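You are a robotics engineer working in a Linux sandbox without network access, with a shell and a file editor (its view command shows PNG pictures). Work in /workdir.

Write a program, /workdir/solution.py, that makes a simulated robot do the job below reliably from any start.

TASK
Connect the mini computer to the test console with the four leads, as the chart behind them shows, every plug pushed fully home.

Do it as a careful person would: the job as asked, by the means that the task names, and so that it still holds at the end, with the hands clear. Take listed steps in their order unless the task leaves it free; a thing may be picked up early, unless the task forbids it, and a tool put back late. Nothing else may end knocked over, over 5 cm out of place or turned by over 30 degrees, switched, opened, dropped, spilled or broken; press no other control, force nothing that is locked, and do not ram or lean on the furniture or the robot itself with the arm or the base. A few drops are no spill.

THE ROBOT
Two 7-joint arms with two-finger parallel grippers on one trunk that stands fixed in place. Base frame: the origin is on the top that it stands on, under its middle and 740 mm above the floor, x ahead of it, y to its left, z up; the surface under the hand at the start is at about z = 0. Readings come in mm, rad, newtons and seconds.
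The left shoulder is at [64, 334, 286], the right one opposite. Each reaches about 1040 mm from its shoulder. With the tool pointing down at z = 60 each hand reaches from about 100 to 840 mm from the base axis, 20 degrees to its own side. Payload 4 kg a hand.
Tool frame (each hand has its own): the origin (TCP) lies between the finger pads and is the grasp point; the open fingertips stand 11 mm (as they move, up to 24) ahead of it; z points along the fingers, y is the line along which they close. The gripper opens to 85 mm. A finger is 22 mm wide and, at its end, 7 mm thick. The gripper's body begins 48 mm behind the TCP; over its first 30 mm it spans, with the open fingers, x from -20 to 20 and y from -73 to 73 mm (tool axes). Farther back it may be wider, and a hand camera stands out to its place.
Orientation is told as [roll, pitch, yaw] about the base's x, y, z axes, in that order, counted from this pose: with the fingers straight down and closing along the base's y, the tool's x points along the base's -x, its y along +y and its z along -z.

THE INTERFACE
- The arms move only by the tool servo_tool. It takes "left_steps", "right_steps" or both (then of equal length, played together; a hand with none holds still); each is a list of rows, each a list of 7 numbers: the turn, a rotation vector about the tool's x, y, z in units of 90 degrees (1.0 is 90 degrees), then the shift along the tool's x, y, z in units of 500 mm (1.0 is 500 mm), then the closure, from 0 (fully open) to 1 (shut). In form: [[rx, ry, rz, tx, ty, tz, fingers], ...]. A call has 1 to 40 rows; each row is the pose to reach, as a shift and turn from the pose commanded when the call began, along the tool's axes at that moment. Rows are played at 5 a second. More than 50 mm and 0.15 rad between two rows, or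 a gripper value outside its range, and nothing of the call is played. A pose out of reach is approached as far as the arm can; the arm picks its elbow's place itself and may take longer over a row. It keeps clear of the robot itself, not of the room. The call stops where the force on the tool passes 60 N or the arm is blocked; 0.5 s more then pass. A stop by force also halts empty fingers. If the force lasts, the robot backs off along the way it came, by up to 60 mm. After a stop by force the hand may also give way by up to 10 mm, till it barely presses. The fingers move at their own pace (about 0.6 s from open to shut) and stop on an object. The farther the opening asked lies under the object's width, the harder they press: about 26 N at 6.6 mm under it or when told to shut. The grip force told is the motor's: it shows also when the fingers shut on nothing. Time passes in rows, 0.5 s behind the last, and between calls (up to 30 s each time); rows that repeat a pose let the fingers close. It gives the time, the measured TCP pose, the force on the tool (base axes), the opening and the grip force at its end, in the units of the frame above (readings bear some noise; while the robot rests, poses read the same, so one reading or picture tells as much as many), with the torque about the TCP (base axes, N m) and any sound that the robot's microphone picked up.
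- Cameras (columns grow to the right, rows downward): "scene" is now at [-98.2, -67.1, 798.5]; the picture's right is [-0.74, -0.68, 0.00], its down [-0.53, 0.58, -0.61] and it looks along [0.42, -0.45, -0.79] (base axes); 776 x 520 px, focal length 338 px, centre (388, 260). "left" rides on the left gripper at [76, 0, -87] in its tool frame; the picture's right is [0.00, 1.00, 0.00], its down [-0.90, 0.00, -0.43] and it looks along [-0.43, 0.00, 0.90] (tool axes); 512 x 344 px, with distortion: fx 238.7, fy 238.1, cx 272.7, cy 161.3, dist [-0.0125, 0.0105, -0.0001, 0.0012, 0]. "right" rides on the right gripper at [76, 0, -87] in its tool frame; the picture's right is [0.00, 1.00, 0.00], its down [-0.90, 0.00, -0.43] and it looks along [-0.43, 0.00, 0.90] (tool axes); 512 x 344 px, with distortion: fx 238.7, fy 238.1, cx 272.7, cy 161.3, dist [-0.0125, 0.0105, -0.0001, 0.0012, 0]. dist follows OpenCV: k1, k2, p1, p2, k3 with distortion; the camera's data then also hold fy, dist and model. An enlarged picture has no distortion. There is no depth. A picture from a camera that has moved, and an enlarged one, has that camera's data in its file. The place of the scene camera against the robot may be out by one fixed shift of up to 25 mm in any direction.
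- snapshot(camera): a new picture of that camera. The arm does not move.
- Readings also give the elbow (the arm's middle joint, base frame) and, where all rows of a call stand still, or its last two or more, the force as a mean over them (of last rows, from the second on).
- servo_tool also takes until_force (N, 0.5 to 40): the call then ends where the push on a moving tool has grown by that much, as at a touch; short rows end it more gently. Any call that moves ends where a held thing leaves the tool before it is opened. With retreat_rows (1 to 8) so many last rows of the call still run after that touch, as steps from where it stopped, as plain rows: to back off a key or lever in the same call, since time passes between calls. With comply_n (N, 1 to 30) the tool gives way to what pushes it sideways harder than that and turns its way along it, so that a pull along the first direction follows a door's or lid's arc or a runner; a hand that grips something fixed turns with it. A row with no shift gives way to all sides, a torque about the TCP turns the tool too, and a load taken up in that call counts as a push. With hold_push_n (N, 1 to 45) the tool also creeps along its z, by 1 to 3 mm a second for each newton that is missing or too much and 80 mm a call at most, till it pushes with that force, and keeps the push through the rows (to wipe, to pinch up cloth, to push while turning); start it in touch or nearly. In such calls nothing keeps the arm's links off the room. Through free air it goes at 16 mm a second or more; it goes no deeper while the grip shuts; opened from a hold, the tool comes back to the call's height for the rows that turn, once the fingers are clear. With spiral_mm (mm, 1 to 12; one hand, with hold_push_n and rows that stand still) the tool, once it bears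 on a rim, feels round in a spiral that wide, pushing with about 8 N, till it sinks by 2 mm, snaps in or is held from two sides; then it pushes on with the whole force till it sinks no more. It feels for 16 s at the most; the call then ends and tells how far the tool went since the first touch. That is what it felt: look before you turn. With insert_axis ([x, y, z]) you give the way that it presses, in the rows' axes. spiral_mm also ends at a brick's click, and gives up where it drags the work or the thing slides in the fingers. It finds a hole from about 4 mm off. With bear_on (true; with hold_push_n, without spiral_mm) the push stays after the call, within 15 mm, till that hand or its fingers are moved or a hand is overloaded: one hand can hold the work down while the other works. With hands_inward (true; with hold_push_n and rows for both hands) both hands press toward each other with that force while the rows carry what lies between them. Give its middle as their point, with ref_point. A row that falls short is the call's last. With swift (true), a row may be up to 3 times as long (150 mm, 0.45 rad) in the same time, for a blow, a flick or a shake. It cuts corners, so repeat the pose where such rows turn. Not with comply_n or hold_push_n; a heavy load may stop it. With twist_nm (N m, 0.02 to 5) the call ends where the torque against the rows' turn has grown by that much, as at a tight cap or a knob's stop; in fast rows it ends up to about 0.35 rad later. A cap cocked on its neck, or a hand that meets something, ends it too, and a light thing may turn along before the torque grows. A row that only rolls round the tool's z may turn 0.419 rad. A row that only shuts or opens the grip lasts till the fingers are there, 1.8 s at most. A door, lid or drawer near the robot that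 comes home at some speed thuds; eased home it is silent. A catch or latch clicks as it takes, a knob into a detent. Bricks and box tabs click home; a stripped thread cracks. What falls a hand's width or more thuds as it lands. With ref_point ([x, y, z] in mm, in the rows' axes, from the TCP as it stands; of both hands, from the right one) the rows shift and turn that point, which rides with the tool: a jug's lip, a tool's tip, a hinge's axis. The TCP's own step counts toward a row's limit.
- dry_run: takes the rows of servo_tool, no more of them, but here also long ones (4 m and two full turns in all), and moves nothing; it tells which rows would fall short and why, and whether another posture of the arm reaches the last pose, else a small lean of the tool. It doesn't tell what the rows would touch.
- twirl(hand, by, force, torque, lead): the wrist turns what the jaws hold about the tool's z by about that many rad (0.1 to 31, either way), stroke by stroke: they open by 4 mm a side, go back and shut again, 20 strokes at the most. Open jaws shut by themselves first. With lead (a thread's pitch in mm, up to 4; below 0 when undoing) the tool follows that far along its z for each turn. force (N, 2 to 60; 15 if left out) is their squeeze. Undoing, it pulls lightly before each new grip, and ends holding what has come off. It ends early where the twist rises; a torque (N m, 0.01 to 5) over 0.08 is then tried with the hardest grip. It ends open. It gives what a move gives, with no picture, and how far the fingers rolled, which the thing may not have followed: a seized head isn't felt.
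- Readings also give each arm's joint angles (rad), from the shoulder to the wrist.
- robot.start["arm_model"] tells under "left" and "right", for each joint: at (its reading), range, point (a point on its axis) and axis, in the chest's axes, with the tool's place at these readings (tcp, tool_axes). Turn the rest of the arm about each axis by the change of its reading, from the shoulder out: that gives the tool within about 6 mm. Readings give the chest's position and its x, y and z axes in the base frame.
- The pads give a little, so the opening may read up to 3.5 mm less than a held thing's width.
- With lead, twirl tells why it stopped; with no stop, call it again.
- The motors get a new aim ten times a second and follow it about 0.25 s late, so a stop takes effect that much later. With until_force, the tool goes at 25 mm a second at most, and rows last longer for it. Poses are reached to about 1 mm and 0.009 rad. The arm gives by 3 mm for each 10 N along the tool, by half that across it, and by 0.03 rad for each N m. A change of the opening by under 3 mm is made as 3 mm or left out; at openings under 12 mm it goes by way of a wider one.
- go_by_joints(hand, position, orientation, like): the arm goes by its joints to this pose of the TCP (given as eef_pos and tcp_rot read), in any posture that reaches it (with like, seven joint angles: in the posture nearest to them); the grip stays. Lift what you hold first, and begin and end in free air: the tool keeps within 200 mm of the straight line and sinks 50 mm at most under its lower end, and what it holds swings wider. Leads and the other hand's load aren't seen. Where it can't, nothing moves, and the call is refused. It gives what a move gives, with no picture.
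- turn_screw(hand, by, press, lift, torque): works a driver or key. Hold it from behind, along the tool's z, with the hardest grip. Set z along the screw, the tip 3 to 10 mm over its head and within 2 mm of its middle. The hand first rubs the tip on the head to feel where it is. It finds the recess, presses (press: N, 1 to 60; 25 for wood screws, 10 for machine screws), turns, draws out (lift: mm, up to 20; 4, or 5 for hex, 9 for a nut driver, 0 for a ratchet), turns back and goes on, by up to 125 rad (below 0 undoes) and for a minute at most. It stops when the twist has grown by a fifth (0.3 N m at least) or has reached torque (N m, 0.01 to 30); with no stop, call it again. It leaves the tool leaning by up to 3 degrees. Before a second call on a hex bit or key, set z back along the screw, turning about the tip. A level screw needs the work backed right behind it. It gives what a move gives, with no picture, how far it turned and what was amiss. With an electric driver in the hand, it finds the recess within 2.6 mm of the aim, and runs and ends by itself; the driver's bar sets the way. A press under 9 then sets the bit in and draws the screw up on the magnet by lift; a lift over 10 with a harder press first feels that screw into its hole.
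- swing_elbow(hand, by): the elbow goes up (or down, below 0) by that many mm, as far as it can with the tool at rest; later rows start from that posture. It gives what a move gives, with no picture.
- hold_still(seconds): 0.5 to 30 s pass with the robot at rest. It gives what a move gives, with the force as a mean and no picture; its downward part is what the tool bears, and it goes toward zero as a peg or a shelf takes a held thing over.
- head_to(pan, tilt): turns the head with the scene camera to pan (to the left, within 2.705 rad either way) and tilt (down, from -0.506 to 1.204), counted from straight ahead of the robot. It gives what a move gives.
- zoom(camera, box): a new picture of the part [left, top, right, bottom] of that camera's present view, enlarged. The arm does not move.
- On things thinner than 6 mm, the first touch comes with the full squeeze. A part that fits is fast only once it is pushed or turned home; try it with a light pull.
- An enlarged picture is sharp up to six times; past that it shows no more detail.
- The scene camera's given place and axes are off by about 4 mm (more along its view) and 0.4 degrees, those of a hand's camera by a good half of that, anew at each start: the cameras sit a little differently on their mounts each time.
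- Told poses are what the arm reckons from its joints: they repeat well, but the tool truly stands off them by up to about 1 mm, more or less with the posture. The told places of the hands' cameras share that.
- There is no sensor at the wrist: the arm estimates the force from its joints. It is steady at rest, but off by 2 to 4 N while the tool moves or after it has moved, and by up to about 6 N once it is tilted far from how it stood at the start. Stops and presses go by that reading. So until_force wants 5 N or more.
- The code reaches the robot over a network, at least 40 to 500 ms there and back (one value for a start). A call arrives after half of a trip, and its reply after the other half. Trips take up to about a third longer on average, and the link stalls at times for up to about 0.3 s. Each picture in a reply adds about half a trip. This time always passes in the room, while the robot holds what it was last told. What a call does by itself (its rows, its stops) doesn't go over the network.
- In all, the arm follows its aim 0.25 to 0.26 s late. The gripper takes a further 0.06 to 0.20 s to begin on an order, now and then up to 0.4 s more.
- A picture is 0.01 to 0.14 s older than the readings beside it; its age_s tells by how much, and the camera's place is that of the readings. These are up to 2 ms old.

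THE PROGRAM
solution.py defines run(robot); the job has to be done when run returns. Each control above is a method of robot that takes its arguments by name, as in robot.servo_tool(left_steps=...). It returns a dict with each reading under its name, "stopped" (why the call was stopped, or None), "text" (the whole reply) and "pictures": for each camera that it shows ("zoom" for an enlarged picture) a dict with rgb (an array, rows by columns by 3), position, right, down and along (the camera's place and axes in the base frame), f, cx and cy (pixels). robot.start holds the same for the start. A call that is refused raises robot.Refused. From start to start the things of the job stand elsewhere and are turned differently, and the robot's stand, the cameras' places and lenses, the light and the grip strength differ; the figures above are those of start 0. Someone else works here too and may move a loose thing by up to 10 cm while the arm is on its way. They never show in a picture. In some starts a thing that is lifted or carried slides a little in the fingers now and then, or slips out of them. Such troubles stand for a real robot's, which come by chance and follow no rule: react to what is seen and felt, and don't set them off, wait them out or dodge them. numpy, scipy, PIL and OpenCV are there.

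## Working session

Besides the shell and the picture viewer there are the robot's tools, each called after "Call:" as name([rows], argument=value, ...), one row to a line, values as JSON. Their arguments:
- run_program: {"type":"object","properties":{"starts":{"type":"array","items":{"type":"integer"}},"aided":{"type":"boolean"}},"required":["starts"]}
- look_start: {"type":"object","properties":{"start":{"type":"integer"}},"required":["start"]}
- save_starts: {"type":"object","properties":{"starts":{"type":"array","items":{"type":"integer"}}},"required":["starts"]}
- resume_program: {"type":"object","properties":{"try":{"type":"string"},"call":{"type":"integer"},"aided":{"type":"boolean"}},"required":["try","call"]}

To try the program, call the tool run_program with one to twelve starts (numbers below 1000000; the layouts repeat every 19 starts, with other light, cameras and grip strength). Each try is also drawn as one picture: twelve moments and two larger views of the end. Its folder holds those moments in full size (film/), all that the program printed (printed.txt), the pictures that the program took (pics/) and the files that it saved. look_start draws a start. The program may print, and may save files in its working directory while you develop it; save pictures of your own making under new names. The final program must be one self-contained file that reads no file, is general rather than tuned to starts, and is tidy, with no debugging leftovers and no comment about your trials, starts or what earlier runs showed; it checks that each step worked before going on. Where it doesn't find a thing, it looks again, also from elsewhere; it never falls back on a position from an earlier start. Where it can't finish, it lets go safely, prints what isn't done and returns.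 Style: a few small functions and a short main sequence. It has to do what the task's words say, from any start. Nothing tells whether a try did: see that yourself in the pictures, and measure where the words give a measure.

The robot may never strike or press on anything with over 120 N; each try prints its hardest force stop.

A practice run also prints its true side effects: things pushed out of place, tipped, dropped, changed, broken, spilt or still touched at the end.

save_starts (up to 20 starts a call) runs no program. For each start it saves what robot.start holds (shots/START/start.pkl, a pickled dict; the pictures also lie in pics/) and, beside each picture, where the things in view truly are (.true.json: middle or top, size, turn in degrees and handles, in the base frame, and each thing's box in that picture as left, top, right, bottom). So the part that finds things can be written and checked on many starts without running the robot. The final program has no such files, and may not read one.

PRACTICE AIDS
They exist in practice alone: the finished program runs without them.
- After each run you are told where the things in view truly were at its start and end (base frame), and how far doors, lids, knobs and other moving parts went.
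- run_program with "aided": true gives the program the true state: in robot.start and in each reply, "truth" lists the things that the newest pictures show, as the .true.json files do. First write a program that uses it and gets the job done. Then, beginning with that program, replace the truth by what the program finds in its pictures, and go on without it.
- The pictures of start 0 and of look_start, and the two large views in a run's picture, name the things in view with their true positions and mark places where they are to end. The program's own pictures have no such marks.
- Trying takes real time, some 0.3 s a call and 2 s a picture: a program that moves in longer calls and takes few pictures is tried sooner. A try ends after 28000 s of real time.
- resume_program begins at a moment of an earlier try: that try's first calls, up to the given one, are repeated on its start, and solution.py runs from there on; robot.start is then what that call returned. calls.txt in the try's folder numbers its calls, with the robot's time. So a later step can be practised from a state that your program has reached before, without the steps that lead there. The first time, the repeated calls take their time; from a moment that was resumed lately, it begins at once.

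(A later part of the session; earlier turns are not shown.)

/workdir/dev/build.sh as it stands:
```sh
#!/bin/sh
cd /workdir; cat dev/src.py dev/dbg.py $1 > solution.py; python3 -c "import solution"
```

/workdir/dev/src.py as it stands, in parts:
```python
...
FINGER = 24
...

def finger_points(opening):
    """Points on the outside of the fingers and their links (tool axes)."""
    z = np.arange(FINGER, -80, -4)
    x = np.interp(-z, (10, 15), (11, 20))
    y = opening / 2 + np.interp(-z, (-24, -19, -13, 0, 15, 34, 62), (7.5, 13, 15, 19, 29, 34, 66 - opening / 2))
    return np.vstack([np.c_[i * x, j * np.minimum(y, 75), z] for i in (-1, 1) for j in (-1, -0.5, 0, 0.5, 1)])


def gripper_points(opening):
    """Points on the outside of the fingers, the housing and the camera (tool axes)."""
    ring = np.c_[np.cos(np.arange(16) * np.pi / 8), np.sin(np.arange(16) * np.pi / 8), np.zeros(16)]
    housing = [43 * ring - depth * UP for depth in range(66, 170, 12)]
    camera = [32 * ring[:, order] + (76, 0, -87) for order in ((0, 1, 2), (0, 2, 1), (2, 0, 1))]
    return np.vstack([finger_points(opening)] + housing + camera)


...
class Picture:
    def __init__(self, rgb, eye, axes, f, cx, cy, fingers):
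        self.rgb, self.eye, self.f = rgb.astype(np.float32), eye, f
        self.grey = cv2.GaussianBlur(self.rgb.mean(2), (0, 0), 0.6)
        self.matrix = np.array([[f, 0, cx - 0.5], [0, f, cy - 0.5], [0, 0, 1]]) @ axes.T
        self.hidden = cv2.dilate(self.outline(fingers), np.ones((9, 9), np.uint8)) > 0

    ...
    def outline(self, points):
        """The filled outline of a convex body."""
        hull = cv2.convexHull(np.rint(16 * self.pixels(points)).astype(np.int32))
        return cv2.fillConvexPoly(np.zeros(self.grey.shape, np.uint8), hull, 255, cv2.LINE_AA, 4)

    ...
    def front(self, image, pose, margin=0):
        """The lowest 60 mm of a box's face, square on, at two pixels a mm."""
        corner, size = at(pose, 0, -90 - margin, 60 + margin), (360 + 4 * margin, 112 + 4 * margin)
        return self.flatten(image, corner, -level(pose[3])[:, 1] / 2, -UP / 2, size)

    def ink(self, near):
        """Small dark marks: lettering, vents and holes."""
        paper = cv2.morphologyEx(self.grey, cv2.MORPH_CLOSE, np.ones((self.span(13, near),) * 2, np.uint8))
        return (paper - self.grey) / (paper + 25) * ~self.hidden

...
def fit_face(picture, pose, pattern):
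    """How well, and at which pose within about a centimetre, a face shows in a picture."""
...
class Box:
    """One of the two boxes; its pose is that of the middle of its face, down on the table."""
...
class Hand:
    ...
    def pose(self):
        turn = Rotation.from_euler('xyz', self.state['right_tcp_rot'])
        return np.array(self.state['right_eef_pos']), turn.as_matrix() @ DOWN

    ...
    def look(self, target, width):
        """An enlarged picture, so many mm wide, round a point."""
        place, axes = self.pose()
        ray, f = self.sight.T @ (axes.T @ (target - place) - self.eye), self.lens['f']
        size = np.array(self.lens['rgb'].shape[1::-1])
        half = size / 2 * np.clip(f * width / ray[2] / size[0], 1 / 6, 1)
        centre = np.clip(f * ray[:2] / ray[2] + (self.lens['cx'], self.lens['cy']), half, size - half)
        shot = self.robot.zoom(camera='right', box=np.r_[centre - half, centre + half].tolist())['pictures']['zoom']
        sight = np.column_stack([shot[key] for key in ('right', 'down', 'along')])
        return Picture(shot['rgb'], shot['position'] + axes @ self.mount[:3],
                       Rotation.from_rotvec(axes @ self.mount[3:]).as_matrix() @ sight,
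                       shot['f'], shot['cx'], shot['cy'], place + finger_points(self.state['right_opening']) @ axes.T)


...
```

Call:
run_program(starts=[38,42,45,50])

```text
start 38: the program ran to its end; ended at 86 s after 72 calls; force stops 0; side effects: none; picture: runs/016_start38/film.png
truly, at the start (base frame, mm): black power lead middle [312.0, -459.0, 3.0]; black plug middle [195.0, -327.0, 6.0], turned 40.0 degrees; black plug middle [424.0, -596.0, 6.0], turned -140.0 degrees; red video lead middle [237.0, -544.0, 3.0]; red plug middle [355.0, -676.0, 6.0], turned -137.0 degrees; white usb lead middle [379.0, -409.0, 3.0]; white plug middle [251.0, -289.0, 5.0], turned 46.0 degrees; white plug middle [503.0, -536.0, 5.0], turned -134.0 degrees; blue network lead middle [264.0, -499.0, 3.0]; blue plug middle [387.0, -628.0, 6.0], turned -135.0 degrees; teal staff t-shirt middle [350.0, 19.0, 56.0], its own corners (two of the hem, then the upper outer ends) [[269.0, -25.0, 6.0], [316.0, -4.0, 5.0], [323.0, -91.0, 19.0], [337.0, -64.0, 5.0]], the middle of its top edge [374.0, 48.0, 100.0], 10% lying open; test console middle [527.0, -393.0, 56.0], turned -45.0 degrees; white washing tub middle [350.0, 21.0, 40.0], turned -45.0 degrees; mini computer middle [364.0, -260.0, 30.0], turned -44.0 degrees
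truly, at the end (base frame, mm): black power lead middle [312.0, -459.0, 3.0]; black plug middle [195.0, -327.0, 6.0], turned 40.0 degrees; black plug middle [424.0, -596.0, 6.0], turned -140.0 degrees; red video lead middle [237.0, -544.0, 3.0]; red plug middle [115.0, -417.0, 6.0], turned 43.0 degrees; red plug middle [355.0, -676.0, 6.0], turned -137.0 degrees; white usb lead middle [379.0, -409.0, 3.0]; white plug middle [251.0, -289.0, 5.0], turned 46.0 degrees; white plug middle [503.0, -536.0, 5.0], turned -134.0 degrees; blue network lead middle [264.0, -499.0, 3.0]; blue plug middle [136.0, -374.0, 6.0], turned 45.0 degrees; blue plug middle [387.0, -628.0, 6.0], turned -135.0 degrees; teal staff t-shirt middle [350.0, 19.0, 56.0], its own corners (two of the hem, then the upper outer ends) [[269.0, -25.0, 6.0], [316.0, -4.0, 5.0], [323.0, -91.0, 19.0], [337.0, -64.0, 5.0]], the middle of its top edge [374.0, 48.0, 100.0], 10% lying open; white washing tub middle [350.0, 21.0, 40.0], turned -45.0 degrees; mini computer middle [364.0, -260.0, 30.0], turned -44.0 degrees
Stopped: the computer and the console were not found
Not done: the white lead is not plugged into the console.
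Not done: the white lead is not plugged into the computer.
Not done: the black lead is not plugged into the console.
Not done: the black lead is not plugged into the computer.
Not done: the blue lead is not plugged into the console.
Not done: the blue lead is not plugged into the computer.
Not done: the red lead is not plugged into the console.
Not done: the red lead is not plugged into the computer.
calls 72 sim 85.6 cpu 25 blocked 0 regrips 0 rakes 0 tows 0

start 42: the program ran to its end; ended at 129 s after 84 calls; force stops 0; side effects: none; picture: runs/016_start42/film.png
truly, at the start (base frame, mm): black power lead middle [268.0, -574.0, 4.0]; black plug middle [142.0, -463.0, 6.0], turned 29.0 degrees; black plug middle [430.0, -632.0, 6.0], turned -105.0 degrees; red video lead middle [250.0, -610.0, 3.0]; red plug middle [120.0, -491.0, 6.0], turned 46.0 degrees; red plug middle [375.0, -735.0, 6.0], turned -134.0 degrees; white usb lead middle [355.0, -461.0, 3.0]; white plug middle [224.0, -343.0, 5.0], turned 47.0 degrees; white plug middle [481.0, -585.0, 5.0], turned -133.0 degrees; blue network lead middle [292.0, -558.0, 3.0]; blue plug middle [171.0, -426.0, 6.0], turned 44.0 degrees; blue plug middle [405.0, -698.0, 6.0], turned -137.0 degrees; teal staff t-shirt middle [350.0, -51.0, 56.0], its own corners (two of the hem, then the upper outer ends) [[269.0, -96.0, 6.0], [316.0, -75.0, 5.0], [323.0, -162.0, 19.0], [337.0, -134.0, 5.0]], the middle of its top edge [374.0, -23.0, 100.0], 10% lying open; white washing tub middle [350.0, -50.0, 40.0], turned -45.0 degrees; mini computer middle [378.0, -314.0, 30.0], turned -45.0 degrees
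truly, at the end (base frame, mm): black power lead middle [268.0, -574.0, 4.0]; black plug middle [142.0, -463.0, 6.0], turned 29.0 degrees; black plug middle [430.0, -632.0, 6.0], turned -105.0 degrees; red video lead middle [250.0, -610.0, 3.0]; red plug middle [120.0, -491.0, 6.0], turned 46.0 degrees; red plug middle [375.0, -735.0, 6.0], turned -134.0 degrees; white usb lead middle [355.0, -461.0, 3.0]; white plug middle [224.0, -343.0, 5.0], turned 47.0 degrees; white plug middle [481.0, -585.0, 5.0], turned -133.0 degrees; blue network lead middle [292.0, -558.0, 3.0]; blue plug middle [171.0, -426.0, 6.0], turned 44.0 degrees; blue plug middle [405.0, -698.0, 6.0], turned -137.0 degrees; teal staff t-shirt middle [350.0, -51.0, 56.0], its own corners (two of the hem, then the upper outer ends) [[269.0, -96.0, 6.0], [316.0, -75.0, 5.0], [323.0, -162.0, 19.0], [337.0, -134.0, 5.0]], the middle of its top edge [374.0, -23.0, 100.0], 10% lying open; white washing tub middle [350.0, -50.0, 40.0], turned -45.0 degrees; test console middle [522.0, -469.0, 56.0], turned -45.0 degrees; mini computer middle [378.0, -314.0, 30.0], turned -45.0 degrees
Stopped: the computer and the console were not found
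Not done: the white lead is not plugged into the console.
Not done: the white lead is not plugged into the computer.
Not done: the black lead is not plugged into the console.
Not done: the black lead is not plugged into the computer.
Not done: the blue lead is not plugged into the console.
Not done: the blue lead is not plugged into the computer.
Not done: the red lead is not plugged into the console.
Not done: the red lead is not plugged into the computer.
calls 84 sim 127.6 cpu 27 blocked 0 regrips 0 rakes 0 tows 0

start 45: the program ran to its end; ended at 99 s after 84 calls; force stops 0; side effects: none; picture: runs/016_start45/film.png
truly, at the start (base frame, mm): black power lead middle [319.0, -529.0, 3.0]; black plug middle [189.0, -410.0, 6.0], turned 46.0 degrees; black plug middle [444.0, -655.0, 6.0], turned -134.0 degrees; red video lead middle [250.0, -597.0, 3.0]; red plug middle [119.0, -479.0, 6.0], turned 47.0 degrees; red plug middle [377.0, -720.0, 6.0], turned -133.0 degrees; white usb lead middle [358.0, -468.0, 3.0]; white plug middle [239.0, -337.0, 5.0], turned 41.0 degrees; white plug middle [471.0, -603.0, 5.0], turned -139.0 degrees; blue network lead middle [270.0, -548.0, 3.0]; blue plug middle [144.0, -421.0, 6.0], turned 44.0 degrees; blue plug middle [390.0, -680.0, 6.0], turned -136.0 degrees; teal staff t-shirt middle [350.0, -51.0, 56.0], its own corners (two of the hem, then the upper outer ends) [[269.0, -96.0, 6.0], [316.0, -75.0, 5.0], [323.0, -162.0, 19.0], [337.0, -134.0, 5.0]], the middle of its top edge [374.0, -23.0, 100.0], 10% lying open; white washing tub middle [350.0, -50.0, 40.0], turned -45.0 degrees
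truly, at the end (base frame, mm): black power lead middle [319.0, -529.0, 3.0]; black plug middle [189.0, -410.0, 6.0], turned 46.0 degrees; black plug middle [444.0, -655.0, 6.0], turned -134.0 degrees; red video lead middle [250.0, -597.0, 3.0]; red plug middle [119.0, -479.0, 6.0], turned 47.0 degrees; red plug middle [377.0, -720.0, 6.0], turned -133.0 degrees; white usb lead middle [358.0, -468.0, 3.0]; white plug middle [239.0, -337.0, 5.0], turned 41.0 degrees; white plug middle [471.0, -603.0, 5.0], turned -139.0 degrees; blue network lead middle [270.0, -548.0, 3.0]; blue plug middle [144.0, -421.0, 6.0], turned 44.0 degrees; blue plug middle [390.0, -680.0, 6.0], turned -136.0 degrees; teal staff t-shirt middle [350.0, -51.0, 56.0], its own corners (two of the hem, then the upper outer ends) [[269.0, -96.0, 6.0], [316.0, -75.0, 5.0], [323.0, -162.0, 19.0], [337.0, -134.0, 5.0]], the middle of its top edge [374.0, -23.0, 100.0], 10% lying open; white washing tub middle [350.0, -50.0, 40.0], turned -45.0 degrees; test console middle [518.0, -474.0, 56.0], turned -50.0 degrees
Stopped: the computer and the console were not found
Not done: the white lead is not plugged into the console.
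Not done: the white lead is not plugged into the computer.
Not done: the black lead is not plugged into the console.
Not done: the black lead is not plugged into the computer.
Not done: the blue lead is not plugged into the console.
Not done: the blue lead is not plugged into the computer.
Not done: the red lead is not plugged into the console.
Not done: the red lead is not plugged into the computer.
calls 84 sim 98.3 cpu 27 blocked 0 regrips 0 rakes 0 tows 0

start 50: the program ran to its end; ended at 108 s after 84 calls; force stops 0; side effects: none; picture: runs/016_start50/film.png
truly, at the start (base frame, mm): black power lead middle [350.0, -487.0, 4.0]; black plug middle [194.0, -405.0, 6.0], turned 61.0 degrees; black plug middle [496.0, -588.0, 6.0], turned -129.0 degrees; red video lead middle [245.0, -610.0, 3.0]; red plug middle [368.0, -737.0, 6.0], turned -135.0 degrees; white usb lead middle [352.0, -510.0, 3.0]; white plug middle [236.0, -383.0, 5.0], turned 47.0 degrees; white plug middle [470.0, -638.0, 5.0], turned -128.0 degrees; blue network lead middle [282.0, -547.0, 3.0]; blue plug middle [403.0, -679.0, 6.0], turned -136.0 degrees; teal staff t-shirt middle [350.0, -51.0, 56.0], its own corners (two of the hem, then the upper outer ends) [[269.0, -96.0, 6.0], [316.0, -75.0, 5.0], [323.0, -162.0, 19.0], [337.0, -134.0, 5.0]], the middle of its top edge [374.0, -23.0, 100.0], 10% lying open; test console middle [527.0, -464.0, 56.0], turned -45.0 degrees; white washing tub middle [350.0, -50.0, 40.0], turned -45.0 degrees; mini computer middle [378.0, -314.0, 30.0], turned -45.0 degrees
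truly, at the end (base frame, mm): black power lead middle [350.0, -487.0, 4.0]; black plug middle [194.0, -405.0, 6.0], turned 61.0 degrees; black plug middle [496.0, -588.0, 6.0], turned -129.0 degrees; red video lead middle [245.0, -610.0, 3.0]; red plug middle [118.0, -488.0, 6.0], turned 45.0 degrees; red plug middle [368.0, -737.0, 6.0], turned -135.0 degrees; white usb lead middle [352.0, -510.0, 3.0]; white plug middle [236.0, -383.0, 5.0], turned 47.0 degrees; white plug middle [470.0, -638.0, 5.0], turned -128.0 degrees; blue network lead middle [282.0, -547.0, 3.0]; blue plug middle [157.0, -420.0, 6.0], turned 44.0 degrees; blue plug middle [403.0, -679.0, 6.0], turned -136.0 degrees; teal staff t-shirt middle [350.0, -51.0, 56.0], its own corners (two of the hem, then the upper outer ends) [[269.0, -96.0, 6.0], [316.0, -75.0, 5.0], [323.0, -162.0, 19.0], [337.0, -134.0, 5.0]], the middle of its top edge [374.0, -23.0, 100.0], 10% lying open; white washing tub middle [350.0, -50.0, 40.0], turned -45.0 degrees; mini computer middle [378.0, -314.0, 30.0], turned -45.0 degrees; test console middle [527.0, -464.0, 56.0], turned -45.0 degrees
Stopped: the computer and the console were not found
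Not done: the white lead is not plugged into the console.
Not done: the white lead is not plugged into the computer.
Not done: the black lead is not plugged into the console.
Not done: the black lead is not plugged into the computer.
Not done: the blue lead is not plugged into the console.
Not done: the blue lead is not plugged into the computer.
Not done: the red lead is not plugged into the console.
Not done: the red lead is not plugged into the computer.
calls 84 sim 107.4 cpu 26 blocked 0 regrips 0 rakes 0 tows 0
```

```bash
cd /workdir && python3 - <<'E'
s = open('dev/src.py').read()
def rep(a, b, n=1):
    global s
    assert s.count(a) == n, (s.count(a), a)
    s = s.replace(a, b)
rep('''def finger_points(opening):
    """Points on the outside of the fingers and their links (tool axes)."""
    z = np.arange(FINGER, -80, -4)
    x = np.interp(-z, (10, 15), (11, 20))
    y = opening / 2 + np.interp(-z, (-24, -19, -13, 0, 15, 34, 62), (7.5, 13, 15, 19, 29, 34, 66 - opening / 2))
    return np.vstack([np.c_[i * x, j * np.minimum(y, 75), z] for i in (-1, 1) for j in (-1, -0.5, 0, 0.5, 1)])
''', '''def finger_points(opening):
    """For each finger, points on its outside and that of its links (tool axes)."""
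    z, half = np.arange(FINGER, -80, -4), opening / 2
    x = np.interp(-z, (10, 15), (11, 20))
    y = np.minimum(75, half + np.interp(-z, (-24, -19, -13, 0, 15, 34, 62), (7.5, 13, 15, 19, 29, 34, 66 - half)))
    finger = np.vstack([np.c_[i * x, across, z] for i in (-1, 1) for across in np.linspace(half, y, 3)])
    return finger, finger * (1, -1, 1)
''')
rep("np.vstack([finger_points(opening)] + housing + camera)", "np.vstack([*finger_points(opening), *housing, *camera])")
rep("self.hidden = cv2.dilate(self.outline(fingers), np.ones((9, 9), np.uint8)) > 0",
    "self.hidden = cv2.dilate(np.maximum(*map(self.outline, fingers)), np.ones((9, 9), np.uint8)) > 0")
rep("shot['f'], shot['cx'], shot['cy'], place + finger_points(self.state['right_opening']) @ axes.T)",
    "shot['f'], shot['cx'], shot['cy'], place + finger_points(self.state['right_opening']) @ axes.T)")
rep("    return finger, finger * (1, -1, 1)", "    return np.array([finger, finger * (1, -1, 1)])")
open('dev/src.py', 'w').write(s)
E
cat > dev/lib.py <<'E'
import sys, pickle, glob, time
sys.path.insert(0, '/workdir/dev')
from src import *
import src
np.set_printoptions(precision=1, suppress=True, linewidth=200)
U = np.array([1, -1, 0]) / np.sqrt(2); V = np.array([1, 1, 0]) / np.sqrt(2)
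def w(p): return np.r_[p[:3] @ U, p[:3] @ V, p[2:]]
def load(p):
    q = object.__new__(Picture); q.__dict__ = dict(p['pic']); q.rgb = q.rgb.astype(np.float32); q.grey = cv2.GaussianBlur(q.rgb.mean(2), (0, 0), 0.6)
    op = p.get('opening') or (p['holding']['width'] if p['holding'] else 85)
    q.hidden = cv2.dilate(np.maximum(*map(q.outline, p['tool'][0] + finger_points(op) @ p['tool'][1].T)), np.ones((9, 9), np.uint8)) > 0
    return q
def pics(run): return pickle.load(open(f'/workdir/runs/{run}/pics.pkl', 'rb'))
def boxes_of(p):
    out = []
    for b in p['boxes']:
        x = Box(b['name']); x.__dict__.update(b); out.append(x)
    return out
E
cat > dev/t20.py <<'E'
from lib import *
show=[]
for run in ('009_start41','010_start38','010_start45','010_start55'):
    P = pics(run); ins = [i for i, p in enumerate(P) if p['by'] == 'inspect']
    pat = []
    for k, i in enumerate((ins[6], ins[8])):
        pic = load(P[i]); pose = P[i + 1]['boxes'][k]['pose']; pat.append(pic.front(pic.ink(pose[:3]), pose))
    out = []
    for p in P:
        if p['by'] == 'plug_in' or (p['by'] == '<genexpr>' and p['n'] < 62):
            k = int(np.argmin([np.linalg.norm(b['pose'][:2] - p['target'][:2]) for b in p['boxes']])); pose = p['boxes'][k]['pose']
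            pic = load(p); s, q = fit_face(pic, pose, pat[k])
            out.append(f"{p['n']} {p['holding']['colour'] + str(p['holding']['lean']) if p['holding'] else ''} {s:.2f} {(w(q) - w(pose))[:3]}")
            if run == '010_start45' and p['n'] in (58, 59, 309, 417):
                im = pic.rgb[..., ::-1].copy(); im[pic.hidden, 2] += 70; show.append(im[::-1, ::-1].clip(0, 255))
    print(run, ' | '.join(out))
cv2.imwrite('/tmp/a.png', np.hstack([cv2.resize(np.uint8(i), (384, 258)) for i in show]))
E
cd dev && python3 t20.py
```

```text
009_start41 57  0.89 [ 0.2  0.2 -0.3] | 58  0.85 [ 0.2  0.1 -0.2] | 77 white12 0.49 [-1.2 -0.4 -0.6] | 112 white12 0.51 [-0.9 -1.2  0.3] | 169 black12 0.53 [-1.  -0.8 -0.2] | 228 black-2 0.46 [-1.3 -1.4  0.5] | 262 blue12 0.21 [-0.8 -0.6 -0.5] | 298 blue14 0.60 [-1.  -0.8 -0.1] | 337 red12 0.39 [-0.9 -1.2 -0. ] | 415 red4 0.22 [-5.4  2.9 -0.9]
010_start38 51  0.88 [ 0.1 -0.  -0.1] | 52  0.86 [ 0.  -0.1  0. ] | 77 white12 0.39 [0.4 0.4 1.1] | 126 white6 0.36 [0.6 1.  1.1] | 232 white10 0.42 [0.6 0.8 1.4] | 263 black12 0.44 [0.2 0.8 1.2] | 379 blue12 0.14 [0.3 0.4 0.6] | 479 blue12 0.20 [ 0.3  0.8 -0. ] | 586 blue12 0.15 [0.2 0.4 0.4] | 618 blue22 0.70 [0.5 0.6 0.8] | 650 red12 0.39 [0.5 0.7 0.9] | 722 black-10 0.18 [-2.5  3.8 -2.3] | 812 black-8 0.20 [0.3 2.1 0.4]
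010_start45 58  0.86 [-0.   0.1 -0.1] | 59  0.86 [ 0.1  0.1 -0.1] | 84 white12 0.43 [ 0.2 -2.   0.1] | 115 white14 0.55 [ 0.4 -1.8 -0.5] | 144 black12 0.45 [ 0.5 -2.1  0.1] | 246 blue12 0.20 [ 3.3  3.3 -6. ] | 278 blue18 0.69 [ 0.8 -1.7 -0.3] | 309 red12 0.37 [-0.1 -2.4  0.3] | 417 black-12 0.16 [-1.9 -5.5  3.3] | 482 black-12 0.16 [ 1.3 -1.3 -0.6]
010_start55 58  0.85 [-0.  -0.1 -0.1] | 59  0.84 [ 0.  -0.1 -0.1] | 84 white12 0.45 [ 0.6 -2.3  0.3] | 115 white12 0.48 [ 1.1 -1.3 -0.3] | 145 black12 0.50 [ 0.9 -1.7  0.3] | 193 black6 0.48 [ 1.  -0.7 -1. ] | 223 blue12 0.21 [ 0.5 -2.  -0.1] | 267 blue12 0.58 [ 1.  -1.6 -0.3] | 299 red12 0.41 [ 0.8 -2.2  0.1] | 330 red12 0.29 [ 1.1 -0.7 -0.9]
```

View /tmp/a.png

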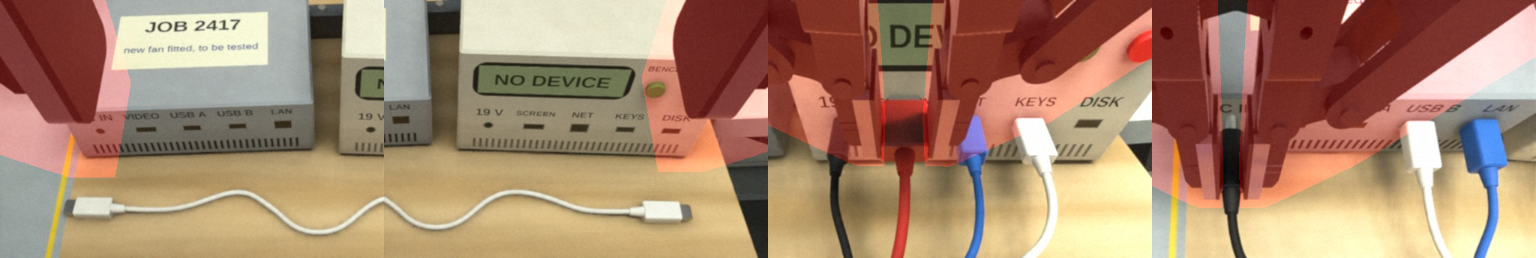

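```bash
cd /workdir && wc -l dev/src.py && sed -n 1,420p dev/src.py
```

```text
909 dev/src.py
"""Connects the mini computer to the test console with four leads, as the chart behind them shows.

The right arm does the work, guided by its hand camera. Lengths are in mm, angles in degrees and
forces in newtons, in the base frame. The pose of a box or a plug is [x, y, z, yaw], where yaw is
the way in which a plug goes in.
"""
from collections import Counter
from itertools import islice, product

import cv2
import numpy as np
from scipy.optimize import minimize
from scipy.spatial.transform import Rotation

UP = np.array([0.0, 0.0, 1.0])
DOWN = np.diag([-1.0, 1.0, -1.0])

# Each plug's body is 28 long: its width and height, the length of its nose, and its socket's size.
PLUGS = {'white': (16, 9, 9), 'black': (11, 11, 10), 'blue': (14, 12, 13), 'red': (20, 11, 9)}
HOLES = {'white': (13.3, 5.7), 'black': (6.7, 6.7), 'blue': (13.0, 9.2), 'red': (15.3, 5.7)}
# Each box has five sockets over a row of vents: the plugs that fit them, from left to right.
SOCKETS = {'computer': ('black', 'red', 'white', 'white', 'blue'),
           'console': ('black', 'red', 'blue', 'white', 'white')}
SOCKET_PITCH, SOCKET_HEIGHT = 35, 36
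# The housings and the space round the console's buttons, as two corners (out of the face, right, up).
SOLIDS = {'computer': [((-130, -94, 0), (0, 94, 60))],
          'console': [((-130, -94, 0), (0, 94, 112)), ((0, 37, 73), (10, 82, 90))]}

# The wrist lies behind the tool and has to stay within a shell round the shoulder.
SHOULDER, WRIST, NEAREST, FARTHEST = np.array([60.0, -330.0, 286.0]), 309.5, 248, 730
FINGER = 24
OPEN = 85
LEANS = sorted(range(-20, 39, 2), key=lambda lean: abs(lean - 14.5))
LEAD = 350
TRIES = 9


class Trouble(Exception):
    """A step did not work."""


# ---------------------------------------------------------------- geometry

def level(yaw):
    """Level axes: ahead, left, up."""
    return Rotation.from_euler('z', yaw, degrees=True).as_matrix()


def tool(yaw, lean=0.0, roll=0.0):
    """Tool axes with the fingers down and the camera behind them, leaning back and to the right."""
    return Rotation.from_euler('yxz', [-lean, roll, yaw], degrees=True).as_matrix() @ DOWN


def heading(way):
    return np.degrees(np.arctan2(way[1], way[0]))


def wrap(angle):
    return (angle + 180) % 360 - 180


def at(pose, out=0.0, right=0.0, up=0.0):
    """The point so far back from a pose, to its right and above it."""
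    return pose[:3] + level(pose[3]) @ (-out, -right, up)


def local(pose, points):
    """The inverse of at()."""
    return (points - pose[:3]) @ level(pose[3]) * (-1, -1, 1)


def shifted(pose, out=0.0, right=0.0, up=0.0, turn=0.0):
    return np.r_[at(pose, out, right, up), pose[3] + turn]


def blend(start, end, share):
    """The tool pose so far along the way from one to another."""
    turn = Rotation.from_matrix(start[1].T @ end[1]).as_rotvec()
    return start[0] + share * (end[0] - start[0]), start[1] @ Rotation.from_rotvec(share * turn).as_matrix()


def between(start, end, step):
    """Tool poses after start up to end, close enough together to be rows."""
    turn = Rotation.from_matrix(start[1].T @ end[1]).magnitude()
    count = int(max(np.linalg.norm(end[0] - start[0]) / step, turn / 0.13)) + 1
    return [blend(start, end, k / count) for k in range(1, count + 1)]


def finger_points(opening):
    """For each finger, points on its outside and that of its links (tool axes)."""
    z, half = np.arange(FINGER, -80, -4), opening / 2
    x = np.interp(-z, (10, 15), (11, 20))
    y = np.minimum(75, half + np.interp(-z, (-24, -19, -13, 0, 15, 34, 62), (7.5, 13, 15, 19, 29, 34, 66 - half)))
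    finger = np.vstack([np.c_[i * x, across, z] for i in (-1, 1) for across in np.linspace(half, y, 3)])
    return np.array([finger, finger * (1, -1, 1)])


def gripper_points(opening):
    """Points on the outside of the fingers, the housing and the camera (tool axes)."""
    ring = np.c_[np.cos(np.arange(16) * np.pi / 8), np.sin(np.arange(16) * np.pi / 8), np.zeros(16)]
    housing = [43 * ring - depth * UP for depth in range(66, 170, 12)]
    camera = [32 * ring[:, order] + (76, 0, -87) for order in ((0, 1, 2), (0, 2, 1), (2, 0, 1))]
    return np.vstack([*finger_points(opening), *housing, *camera])


def polish(score, start, steps):
    """The best score near start, and where it is."""
    simplex = np.vstack([np.zeros(len(steps)), np.diag(steps)])
    best = minimize(lambda change: -score(start + change), simplex[0], method='Nelder-Mead',
                    options={'initial_simplex': simplex, 'xatol': 0.02, 'fatol': 1e-4})
    return -best.fun, start + best.x


# ---------------------------------------------------------------- pictures

class Picture:
    def __init__(self, rgb, eye, axes, f, cx, cy, fingers):
        self.rgb, self.eye, self.f = rgb.astype(np.float32), eye, f
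        self.grey = cv2.GaussianBlur(self.rgb.mean(2), (0, 0), 0.6)
        self.matrix = np.array([[f, 0, cx - 0.5], [0, f, cy - 0.5], [0, 0, 1]]) @ axes.T
        self.hidden = cv2.dilate(np.maximum(*map(self.outline, fingers)), np.ones((9, 9), np.uint8)) > 0

    def pixels(self, points):
        rays = (points - self.eye) @ self.matrix.T
        return rays[..., :2] / rays[..., 2:]

    def outline(self, points):
        """The filled outline of a convex body."""
        hull = cv2.convexHull(np.rint(16 * self.pixels(points)).astype(np.int32))
        return cv2.fillConvexPoly(np.zeros(self.grey.shape, np.uint8), hull, 255, cv2.LINE_AA, 4)

    def span(self, length, near):
        """So many mm near a point, as an odd number of pixels."""
        return int(length * self.f / np.linalg.norm(near - self.eye)) | 1

    def flatten(self, image, corner, across, down, size):
        """An image of this picture, redrawn on a plane."""
        warp = self.matrix @ np.column_stack([across, down, corner - self.eye])
        return cv2.warpPerspective(image, warp, size, flags=cv2.INTER_LINEAR | cv2.WARP_INVERSE_MAP)

    def plan(self, image, pose, size, scale=1):
        """An image from above: columns run to the right of the pose and rows out of it."""
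        ahead, left, _ = level(pose[3]).T
        return self.flatten(image, pose[:3], -left / scale, -ahead / scale, size)

    def front(self, image, pose, margin=0):
        """The lowest 60 mm of a box's face, square on, at two pixels a mm."""
        corner, size = at(pose, 0, -90 - margin, 60 + margin), (360 + 4 * margin, 112 + 4 * margin)
        return self.flatten(image, corner, -level(pose[3])[:, 1] / 2, -UP / 2, size)

    def ink(self, near):
        """Small dark marks: lettering, vents and holes."""
        paper = cv2.morphologyEx(self.grey, cv2.MORPH_CLOSE, np.ones((self.span(13, near),) * 2, np.uint8))
        return (paper - self.grey) / (paper + 25) * ~self.hidden

    def colours(self, near):
        """How much each pixel looks like each lead, judged against the wood of the table."""
        rgb = cv2.GaussianBlur(self.rgb, (0, 0), 0.7) + 3
        r, g, b = rgb.transpose(2, 0, 1)
        wood = rgb[(r > 1.28 * b) & (r < 2.2 * b) & (r < 1.5 * g) & (g > 70)]
        balance = np.median(wood, 0) / (1.14, 1, 0.765) if len(wood) > 2000 else np.full(3, 190)
        r, g, b = channels = np.log(rgb / balance).astype(np.float32).transpose(2, 0, 1)
        least, most = channels.min(0), channels.max(0)
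        coarse = np.uint8(np.clip(least[::4, ::4] * 80 + 190, 0, 255))
        around = cv2.resize(cv2.medianBlur(coarse, min(self.span(18, near), 101)), least.shape[::-1])
        contrast = least - (around - 190.0) / 80
        return {'wood': ramp(r - b, 0.2, 0.3), 'red': ramp(r - g, 0.3, 0.55), 'blue': ramp(b - r, 0.35, 0.8),
                'black': ramp(most, -0.25, -0.55) * ramp(r - b, 0.42, 0.27) * ramp(b - r, 0.5, 0.3)
                * ramp(r - g, 0.4, 0.25) * ramp(contrast, -0.1, -0.3),
                'white': ramp(contrast, 0.12, 0.27) * ramp(most - least, 0.26, 0.14) * ramp(least, -0.25, 0)}


def ramp(values, zero, one):
    return np.clip((values - zero) / (one - zero), 0, 1).astype(np.float32)


def likeness(a, b):
    a, b = a - a.mean(), b - b.mean()
    return float((a * b).sum() / np.sqrt((a * a).sum() * (b * b).sum() + 1e-9))


def word(grey):
    """The dark lettering in a crop, stretched to one size."""
    ink = np.clip(np.percentile(grey, 85) - grey, 0, None)
    rows, columns = np.nonzero(ink >= 0.45 * ink.max())
    crop = ink[rows.min():rows.max() + 1, columns.min():columns.max() + 1]
    return cv2.GaussianBlur(cv2.resize(crop, (80, 20), interpolation=cv2.INTER_AREA), (0, 0), 1)


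# ---------------------------------------------------------------- the boxes

def drawn_face(name):
    """The vents and socket holes of a box, as Picture.front would show them."""
    large = np.zeros((1120, 3600), np.uint8)
    holes = [(SOCKET_PITCH * (k - 2), SOCKET_HEIGHT, *HOLES[kind]) for k, kind in enumerate(SOCKETS[name])]
    for x, z, width, height in holes + [(x, 14.2, 2.2, 11) for x in range(-80, 81, 5)]:
        shape = ((20 * (x + 90) + 4.5, 20 * (60 - z) + 4.5), (20 * width, 20 * height), 0)
        if width == height:
            cv2.ellipse(large, shape, 255, -1)
        else:
            cv2.fillConvexPoly(large, np.rint(cv2.boxPoints(shape)).astype(np.int32), 255)
    small = cv2.resize(large, (360, 112), interpolation=cv2.INTER_AREA)
    return cv2.GaussianBlur(small / np.float32(255), (0, 0), 0.8)


def fit_face(picture, pose, pattern):
    """How well, and at which pose within about a centimetre, a face shows in a picture."""
    ink, guesses = picture.ink(pose[:3]), []
    for out, turn in product((-6, -3, 0, 3, 6), (-2, 0, 2)):
        guess = shifted(pose, out, turn=turn)
        _, score, _, (x, y) = cv2.minMaxLoc(
            cv2.matchTemplate(picture.front(ink, guess, 12), pattern, cv2.TM_CCOEFF_NORMED))
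        guesses.append((score, shifted(guess, 0, x / 2 - 12, 12 - y / 2)))
    start = max(guesses, key=lambda guess: guess[0])[1]
    return polish(lambda guess: likeness(picture.front(ink, guess), pattern), start, [0.7] * 4)


def vent_rows(picture, around):
    """The poses of the two likeliest rows of vents within about 12 cm of a pose."""
    ink, rows = picture.ink(around[:3]), []
    comb = np.tile(np.cos(np.arange(-165, 166) * np.pi / 5), (5, 1)).astype(np.float32)
    for turn in np.arange(-30, 31, 1.5):
        corner = shifted(shifted(around, turn=turn), -130, -220, 14 - around[2])
        scores = cv2.matchTemplate(picture.plan(ink, corner, (880, 520), 2), comb, cv2.TM_CCORR)
        for first, half in ((0, scores[:, :275]), (275, scores[:, 275:])):
            _, score, _, (x, y) = cv2.minMaxLoc(half)
            rows.append((score, shifted(corner, (y + 2) / 2, (first + x + 165) / 2, -14)))
    rows = [pose for _, pose in sorted(rows, key=lambda row: -row[0])]
    return rows[:1] + [pose for pose in rows if np.linalg.norm(pose[:2] - rows[0][:2]) > 100][:1]


class Box:
    """One of the two boxes; its pose is that of the middle of its face, down on the table."""

    def __init__(self, name):
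        self.name, self.pose, self.pattern = name, None, drawn_face(name)
        self.labels, self.wanted, self.home, self.backed = [], {}, set(), None

    def seat(self, colour):
        """The pose of a lead's plug when it is home."""
        return shifted(self.pose, 14, SOCKET_PITCH * (self.wanted[colour] - 2), SOCKET_HEIGHT - self.pose[2])

    def distance(self, points):
        """How near these points come to the box, its buttons or the plugs in it."""
        plugs = [(SOCKET_PITCH * (self.wanted[c] - 2), PLUGS[c][0] / 2) for c in self.home]
        solids = SOLIDS[self.name] + [((0, x - half, 0), (40, x + half, 42)) for x, half in plugs]
        low, high = np.array(solids).transpose(1, 0, 2)[:, :, None]
        inside = local(self.pose, points)
        return np.linalg.norm(inside - np.clip(inside, low, high), axis=2).min()

    def follow(self, picture):
        """Measures the box anew near its last pose; False if it isn't there."""
        score, pose = fit_face(picture, self.pose, self.pattern)
        found = score > 0.2 and abs(pose[2] - self.pose[2]) < 6
        self.pose = pose if found else self.pose
        return found

    def learn(self, picture):
        """Keeps the look of the bare face, and the lettering over each socket."""
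        self.pattern = picture.front(picture.ink(self.pose[:3]), self.pose)
        face = picture.front(picture.grey, self.pose)
        self.labels = [word(face[8:30, 6 + 70 * k:75 + 70 * k]) for k in range(5)]


def middle(boxes):
    """The pose midway between the two faces."""
    return np.mean([box.pose for box in boxes], 0) * (1, 1, 0, 1)


# ---------------------------------------------------------------- the chart

def chart_views(picture):
    """Square-on views of what may be the chart's two dark panels and the lines that join them."""
    for share in (0.68, 0.6, 0.76):
        dark = np.uint8(picture.grey < share * np.percentile(picture.grey, 95))
        for contour in cv2.findContours(dark, cv2.RETR_LIST, cv2.CHAIN_APPROX_SIMPLE)[0]:
            if cv2.contourArea(contour, True) < -12000 and contour.min() > 0:
                points = contour[:, 0].astype(np.float32)
                corners = points[(points @ np.array([[1, -1, 1, -1], [1, 1, -1, -1]])).argmax(0)]
                square = np.float32([(0, 0), (600, 0), (0, 400), (600, 400)])
                yield cv2.warpPerspective(picture.rgb, cv2.getPerspectiveTransform(corners, square), (600, 400))


def read_view(view, boxes):
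    """For each box the socket of each lead, and how well the names matched."""
    lines = {y: np.log(view[y - 3:y + 4, 215:385].mean((0, 1)) + 1) for y in (100, 183, 267, 351)}
    wanted, scores = [{} for _ in boxes], []
    for colour, look in (('red', (1, -1, 0)), ('blue', (-1, 0, 1)), ('black', (-1, -1, -1)), ('white', (1, 1, 1))):
        y = max(lines, key=lambda row: lines[row] @ look)
        del lines[y]
        for box, sockets, x in zip(boxes, wanted, (22, 412)):
            name = word(view[y - 23:y + 23, x:x + 166].mean(2))
            score, sockets[colour] = max((likeness(name, box.labels[k]), k)
                                         for k, kind in enumerate(SOCKETS[box.name]) if kind == colour)
            scores.append(score)
    return np.mean(scores), wanted


# ---------------------------------------------------------------- the plugs

def stamp(turn, *patches):
    """A filter for the view from above, made of weighted patches on both sides of an axis."""
    out, right = np.mgrid[-36:37, -36:37]
    back, side, _ = local(np.array([0, 0, 0, turn]), np.dstack([-out, -right, 0 * out])).transpose(2, 0, 1)
    parts = [(weight, (first < back) & (back < last) & (inner <= abs(side)) & (abs(side) < outer))
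             for weight, first, last, inner, outer in patches]
    return sum(weight * part / part.sum() for weight, part in parts).astype(np.float32)


def plug_stamp(colour, turn):
    """A body with a cable behind it and bare table elsewhere."""
    half = PLUGS[colour][0] / 2 + 1
    return stamp(turn, (0.8, -14, 14, 0, half), (0.2, 16, 32, 0, 3),
                 (-0.6, -16, 28, half + 1, half + 6), (-0.4, -34, -18, 0, half + 3))


def rim(x, width, height, first=0, last=360):
    """Points round a plug at some place along it: a circle, or else a rounded rectangle."""
    angles = np.radians(np.arange(first, last + 1, 10))
    ring = np.c_[np.cos(angles), np.sin(angles)]
    ring /= np.linalg.norm(ring, 2 if width == height else 10, axis=1, keepdims=True)
    return np.c_[np.full(len(ring), x), ring * (width, height) / 2]


def plug_outline(picture, colour, pose):
    """Where a plug's body with its neck, and where its nose would show in a picture."""
    width, height, nose = PLUGS[colour]

    def solid(*ends):
        return picture.outline(np.vstack([rim(*end) for end in ends]) @ level(pose[3]).T + pose[:3])

    plug = np.maximum(solid((-14, width, height), (14, width, height)), solid((-14, 8, 8), (-24, 6, 6)))
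    tip = cv2.subtract(solid((14, *HOLES[colour]), (14 + nose, *HOLES[colour])), plug)
    return plug / np.float32(255), tip / np.float32(255)


def fit_plug(picture, colour, pose):
    """How well, and at which pose near the given one, a plug's outline shows in a picture."""
    seen = 2 * picture.colours(pose[:3])[colour] - 1
    size = plug_outline(picture, colour, pose)[0].sum() + 1

    def score(change):
        plug, nose = plug_outline(picture, colour, shifted(pose, change[0], change[1], 0, change[2]))
        return float((plug * seen).sum() + (colour == 'white') * (nose * seen.clip(0)).sum()) / size

    best, (out, right, turn) = polish(score, np.zeros(3), [3, 3, 8])
    return best, shifted(pose, out, right, 0, turn)


class Table:
    """The leads on the table in front of the boxes, seen from above at one pixel a mm."""

    def __init__(self, pictures, boxes):
        self.boxes, self.pictures, self.middle = boxes, pictures, middle(boxes)
        self.corner = shifted(self.middle, -20, -320, 6)
        halves = [(picture, picture.colours(self.middle[:3]), shifted(self.corner, 0, 320 * k))
                  for k, picture in enumerate(pictures)]
        self.seen = {colour: np.hstack([picture.plan(maps[colour], corner, (320, 360))
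                                        for picture, maps, corner in halves]) for colour in halves[0][1]}
        wood = self.seen.pop('wood')
        right, front = (np.flatnonzero(wood.mean(axis) > 0.25).max(initial=60) for axis in (0, 1))
        self.inside = np.zeros(wood.shape, bool)
        self.inside[60:front - 35, :right - 25] = True
        for seen in self.seen.values():
            seen[:, right - 2:] = 0
        self.plugs = {colour: self.find(colour) for colour in PLUGS}
        self.taken = {colour: self.footprint(colour) for colour in PLUGS}

    def find(self, colour):
        """The poses of a lead's loose plugs, from left to right."""
        turns = range(0, 360, 8)
        scores = np.stack([cv2.filter2D(self.seen[colour], -1, plug_stamp(colour, turn)) for turn in turns])
        best, poses = scores.max(0), []
        for _ in range(8):
            _, score, _, (x, y) = cv2.minMaxLoc(best)
            if score < 0.45 or len(poses) == sum(colour not in box.home for box in self.boxes):
                break
            pose = shifted(self.corner, y, x, PLUGS[colour][1] / 2 - 6, turns[scores[:, y, x].argmax()])
            cv2.circle(best, (x, y), 30, 0, -1)
            if min(box.distance(pose[None, :3]) for box in self.boxes) > 6:
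                poses.append(fit_plug(self.pictures[x >= 320], colour, pose)[1])
        return sorted(poses, key=lambda pose: local(self.middle, pose[:3])[1])

    def plug_for(self, colour, box):
        """The pose of the loose plug that is to go into this box, or None."""
        poses, side = self.plugs[colour], self.side(box)
        if len(poses) == 1 and not any(colour in other.home for other in self.boxes):
            poses = [pose for pose in poses if side * local(self.middle, pose[:3])[1] > 0]
        return poses[-1 if side > 0 else 0] if poses else None

    def side(self, box):
        return np.sign(local(self.middle, box.pose[:3])[1])

    def other_end(self, colour, box):
        """Where the end of a lead is that belongs in the other box."""
        other = next(other for other in self.boxes if other is not box)
        pose = None if colour in other.home else self.plug_for(colour, other)
        return (other.seat(colour) if pose is None else pose)[:3]

    def cable(self, colour):
        """Poses along the bare stretches of a lead's cable, well within the table."""
        turns = np.arange(-90, 90, 12)
        scores = np.stack([cv2.filter2D(self.seen[colour], -1, stamp(turn, (1, -14, 14, 0, 2), (-1.5, -14, 14, 5, 10)))
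                           for turn in turns])
        best = scores.max(0)
        ridge = (best > 0.5) & (best == cv2.dilate(best, np.ones((5, 5), np.uint8))) & self.inside
        return [shifted(self.corner, y, x, -3.5, turns[scores[:, y, x].argmax()]) for y, x in np.argwhere(ridge)]

    def covered(self, colour, pose, outs, rights):
        """How many square mm of other leads lie in a patch beside a pose."""
        points = np.array([(-out, -right, 0) for out in outs for right in rights]) @ level(pose[3]).T
        y, x, _ = np.rint(local(self.corner, pose[:3] + points)).astype(int).T
        return sum(taken[y.clip(0, 359), x.clip(0, 639)].mean() for other, taken in self.taken.items()
                   if other != colour) * np.ptp(outs) * np.ptp(rights)

    def footprint(self, colour):
        """Where a lead is in the way of the fingertips. The fingers are thicker at a plug's height."""
        taken, half = np.uint8(self.seen[colour] > 0.6), PLUGS[colour][0] / 2 + 5
        for pose in self.plugs[colour]:
            corners = [at(pose, *corner) for corner in ((-24, -half), (-24, half), (16, half), (16, -half))]
```

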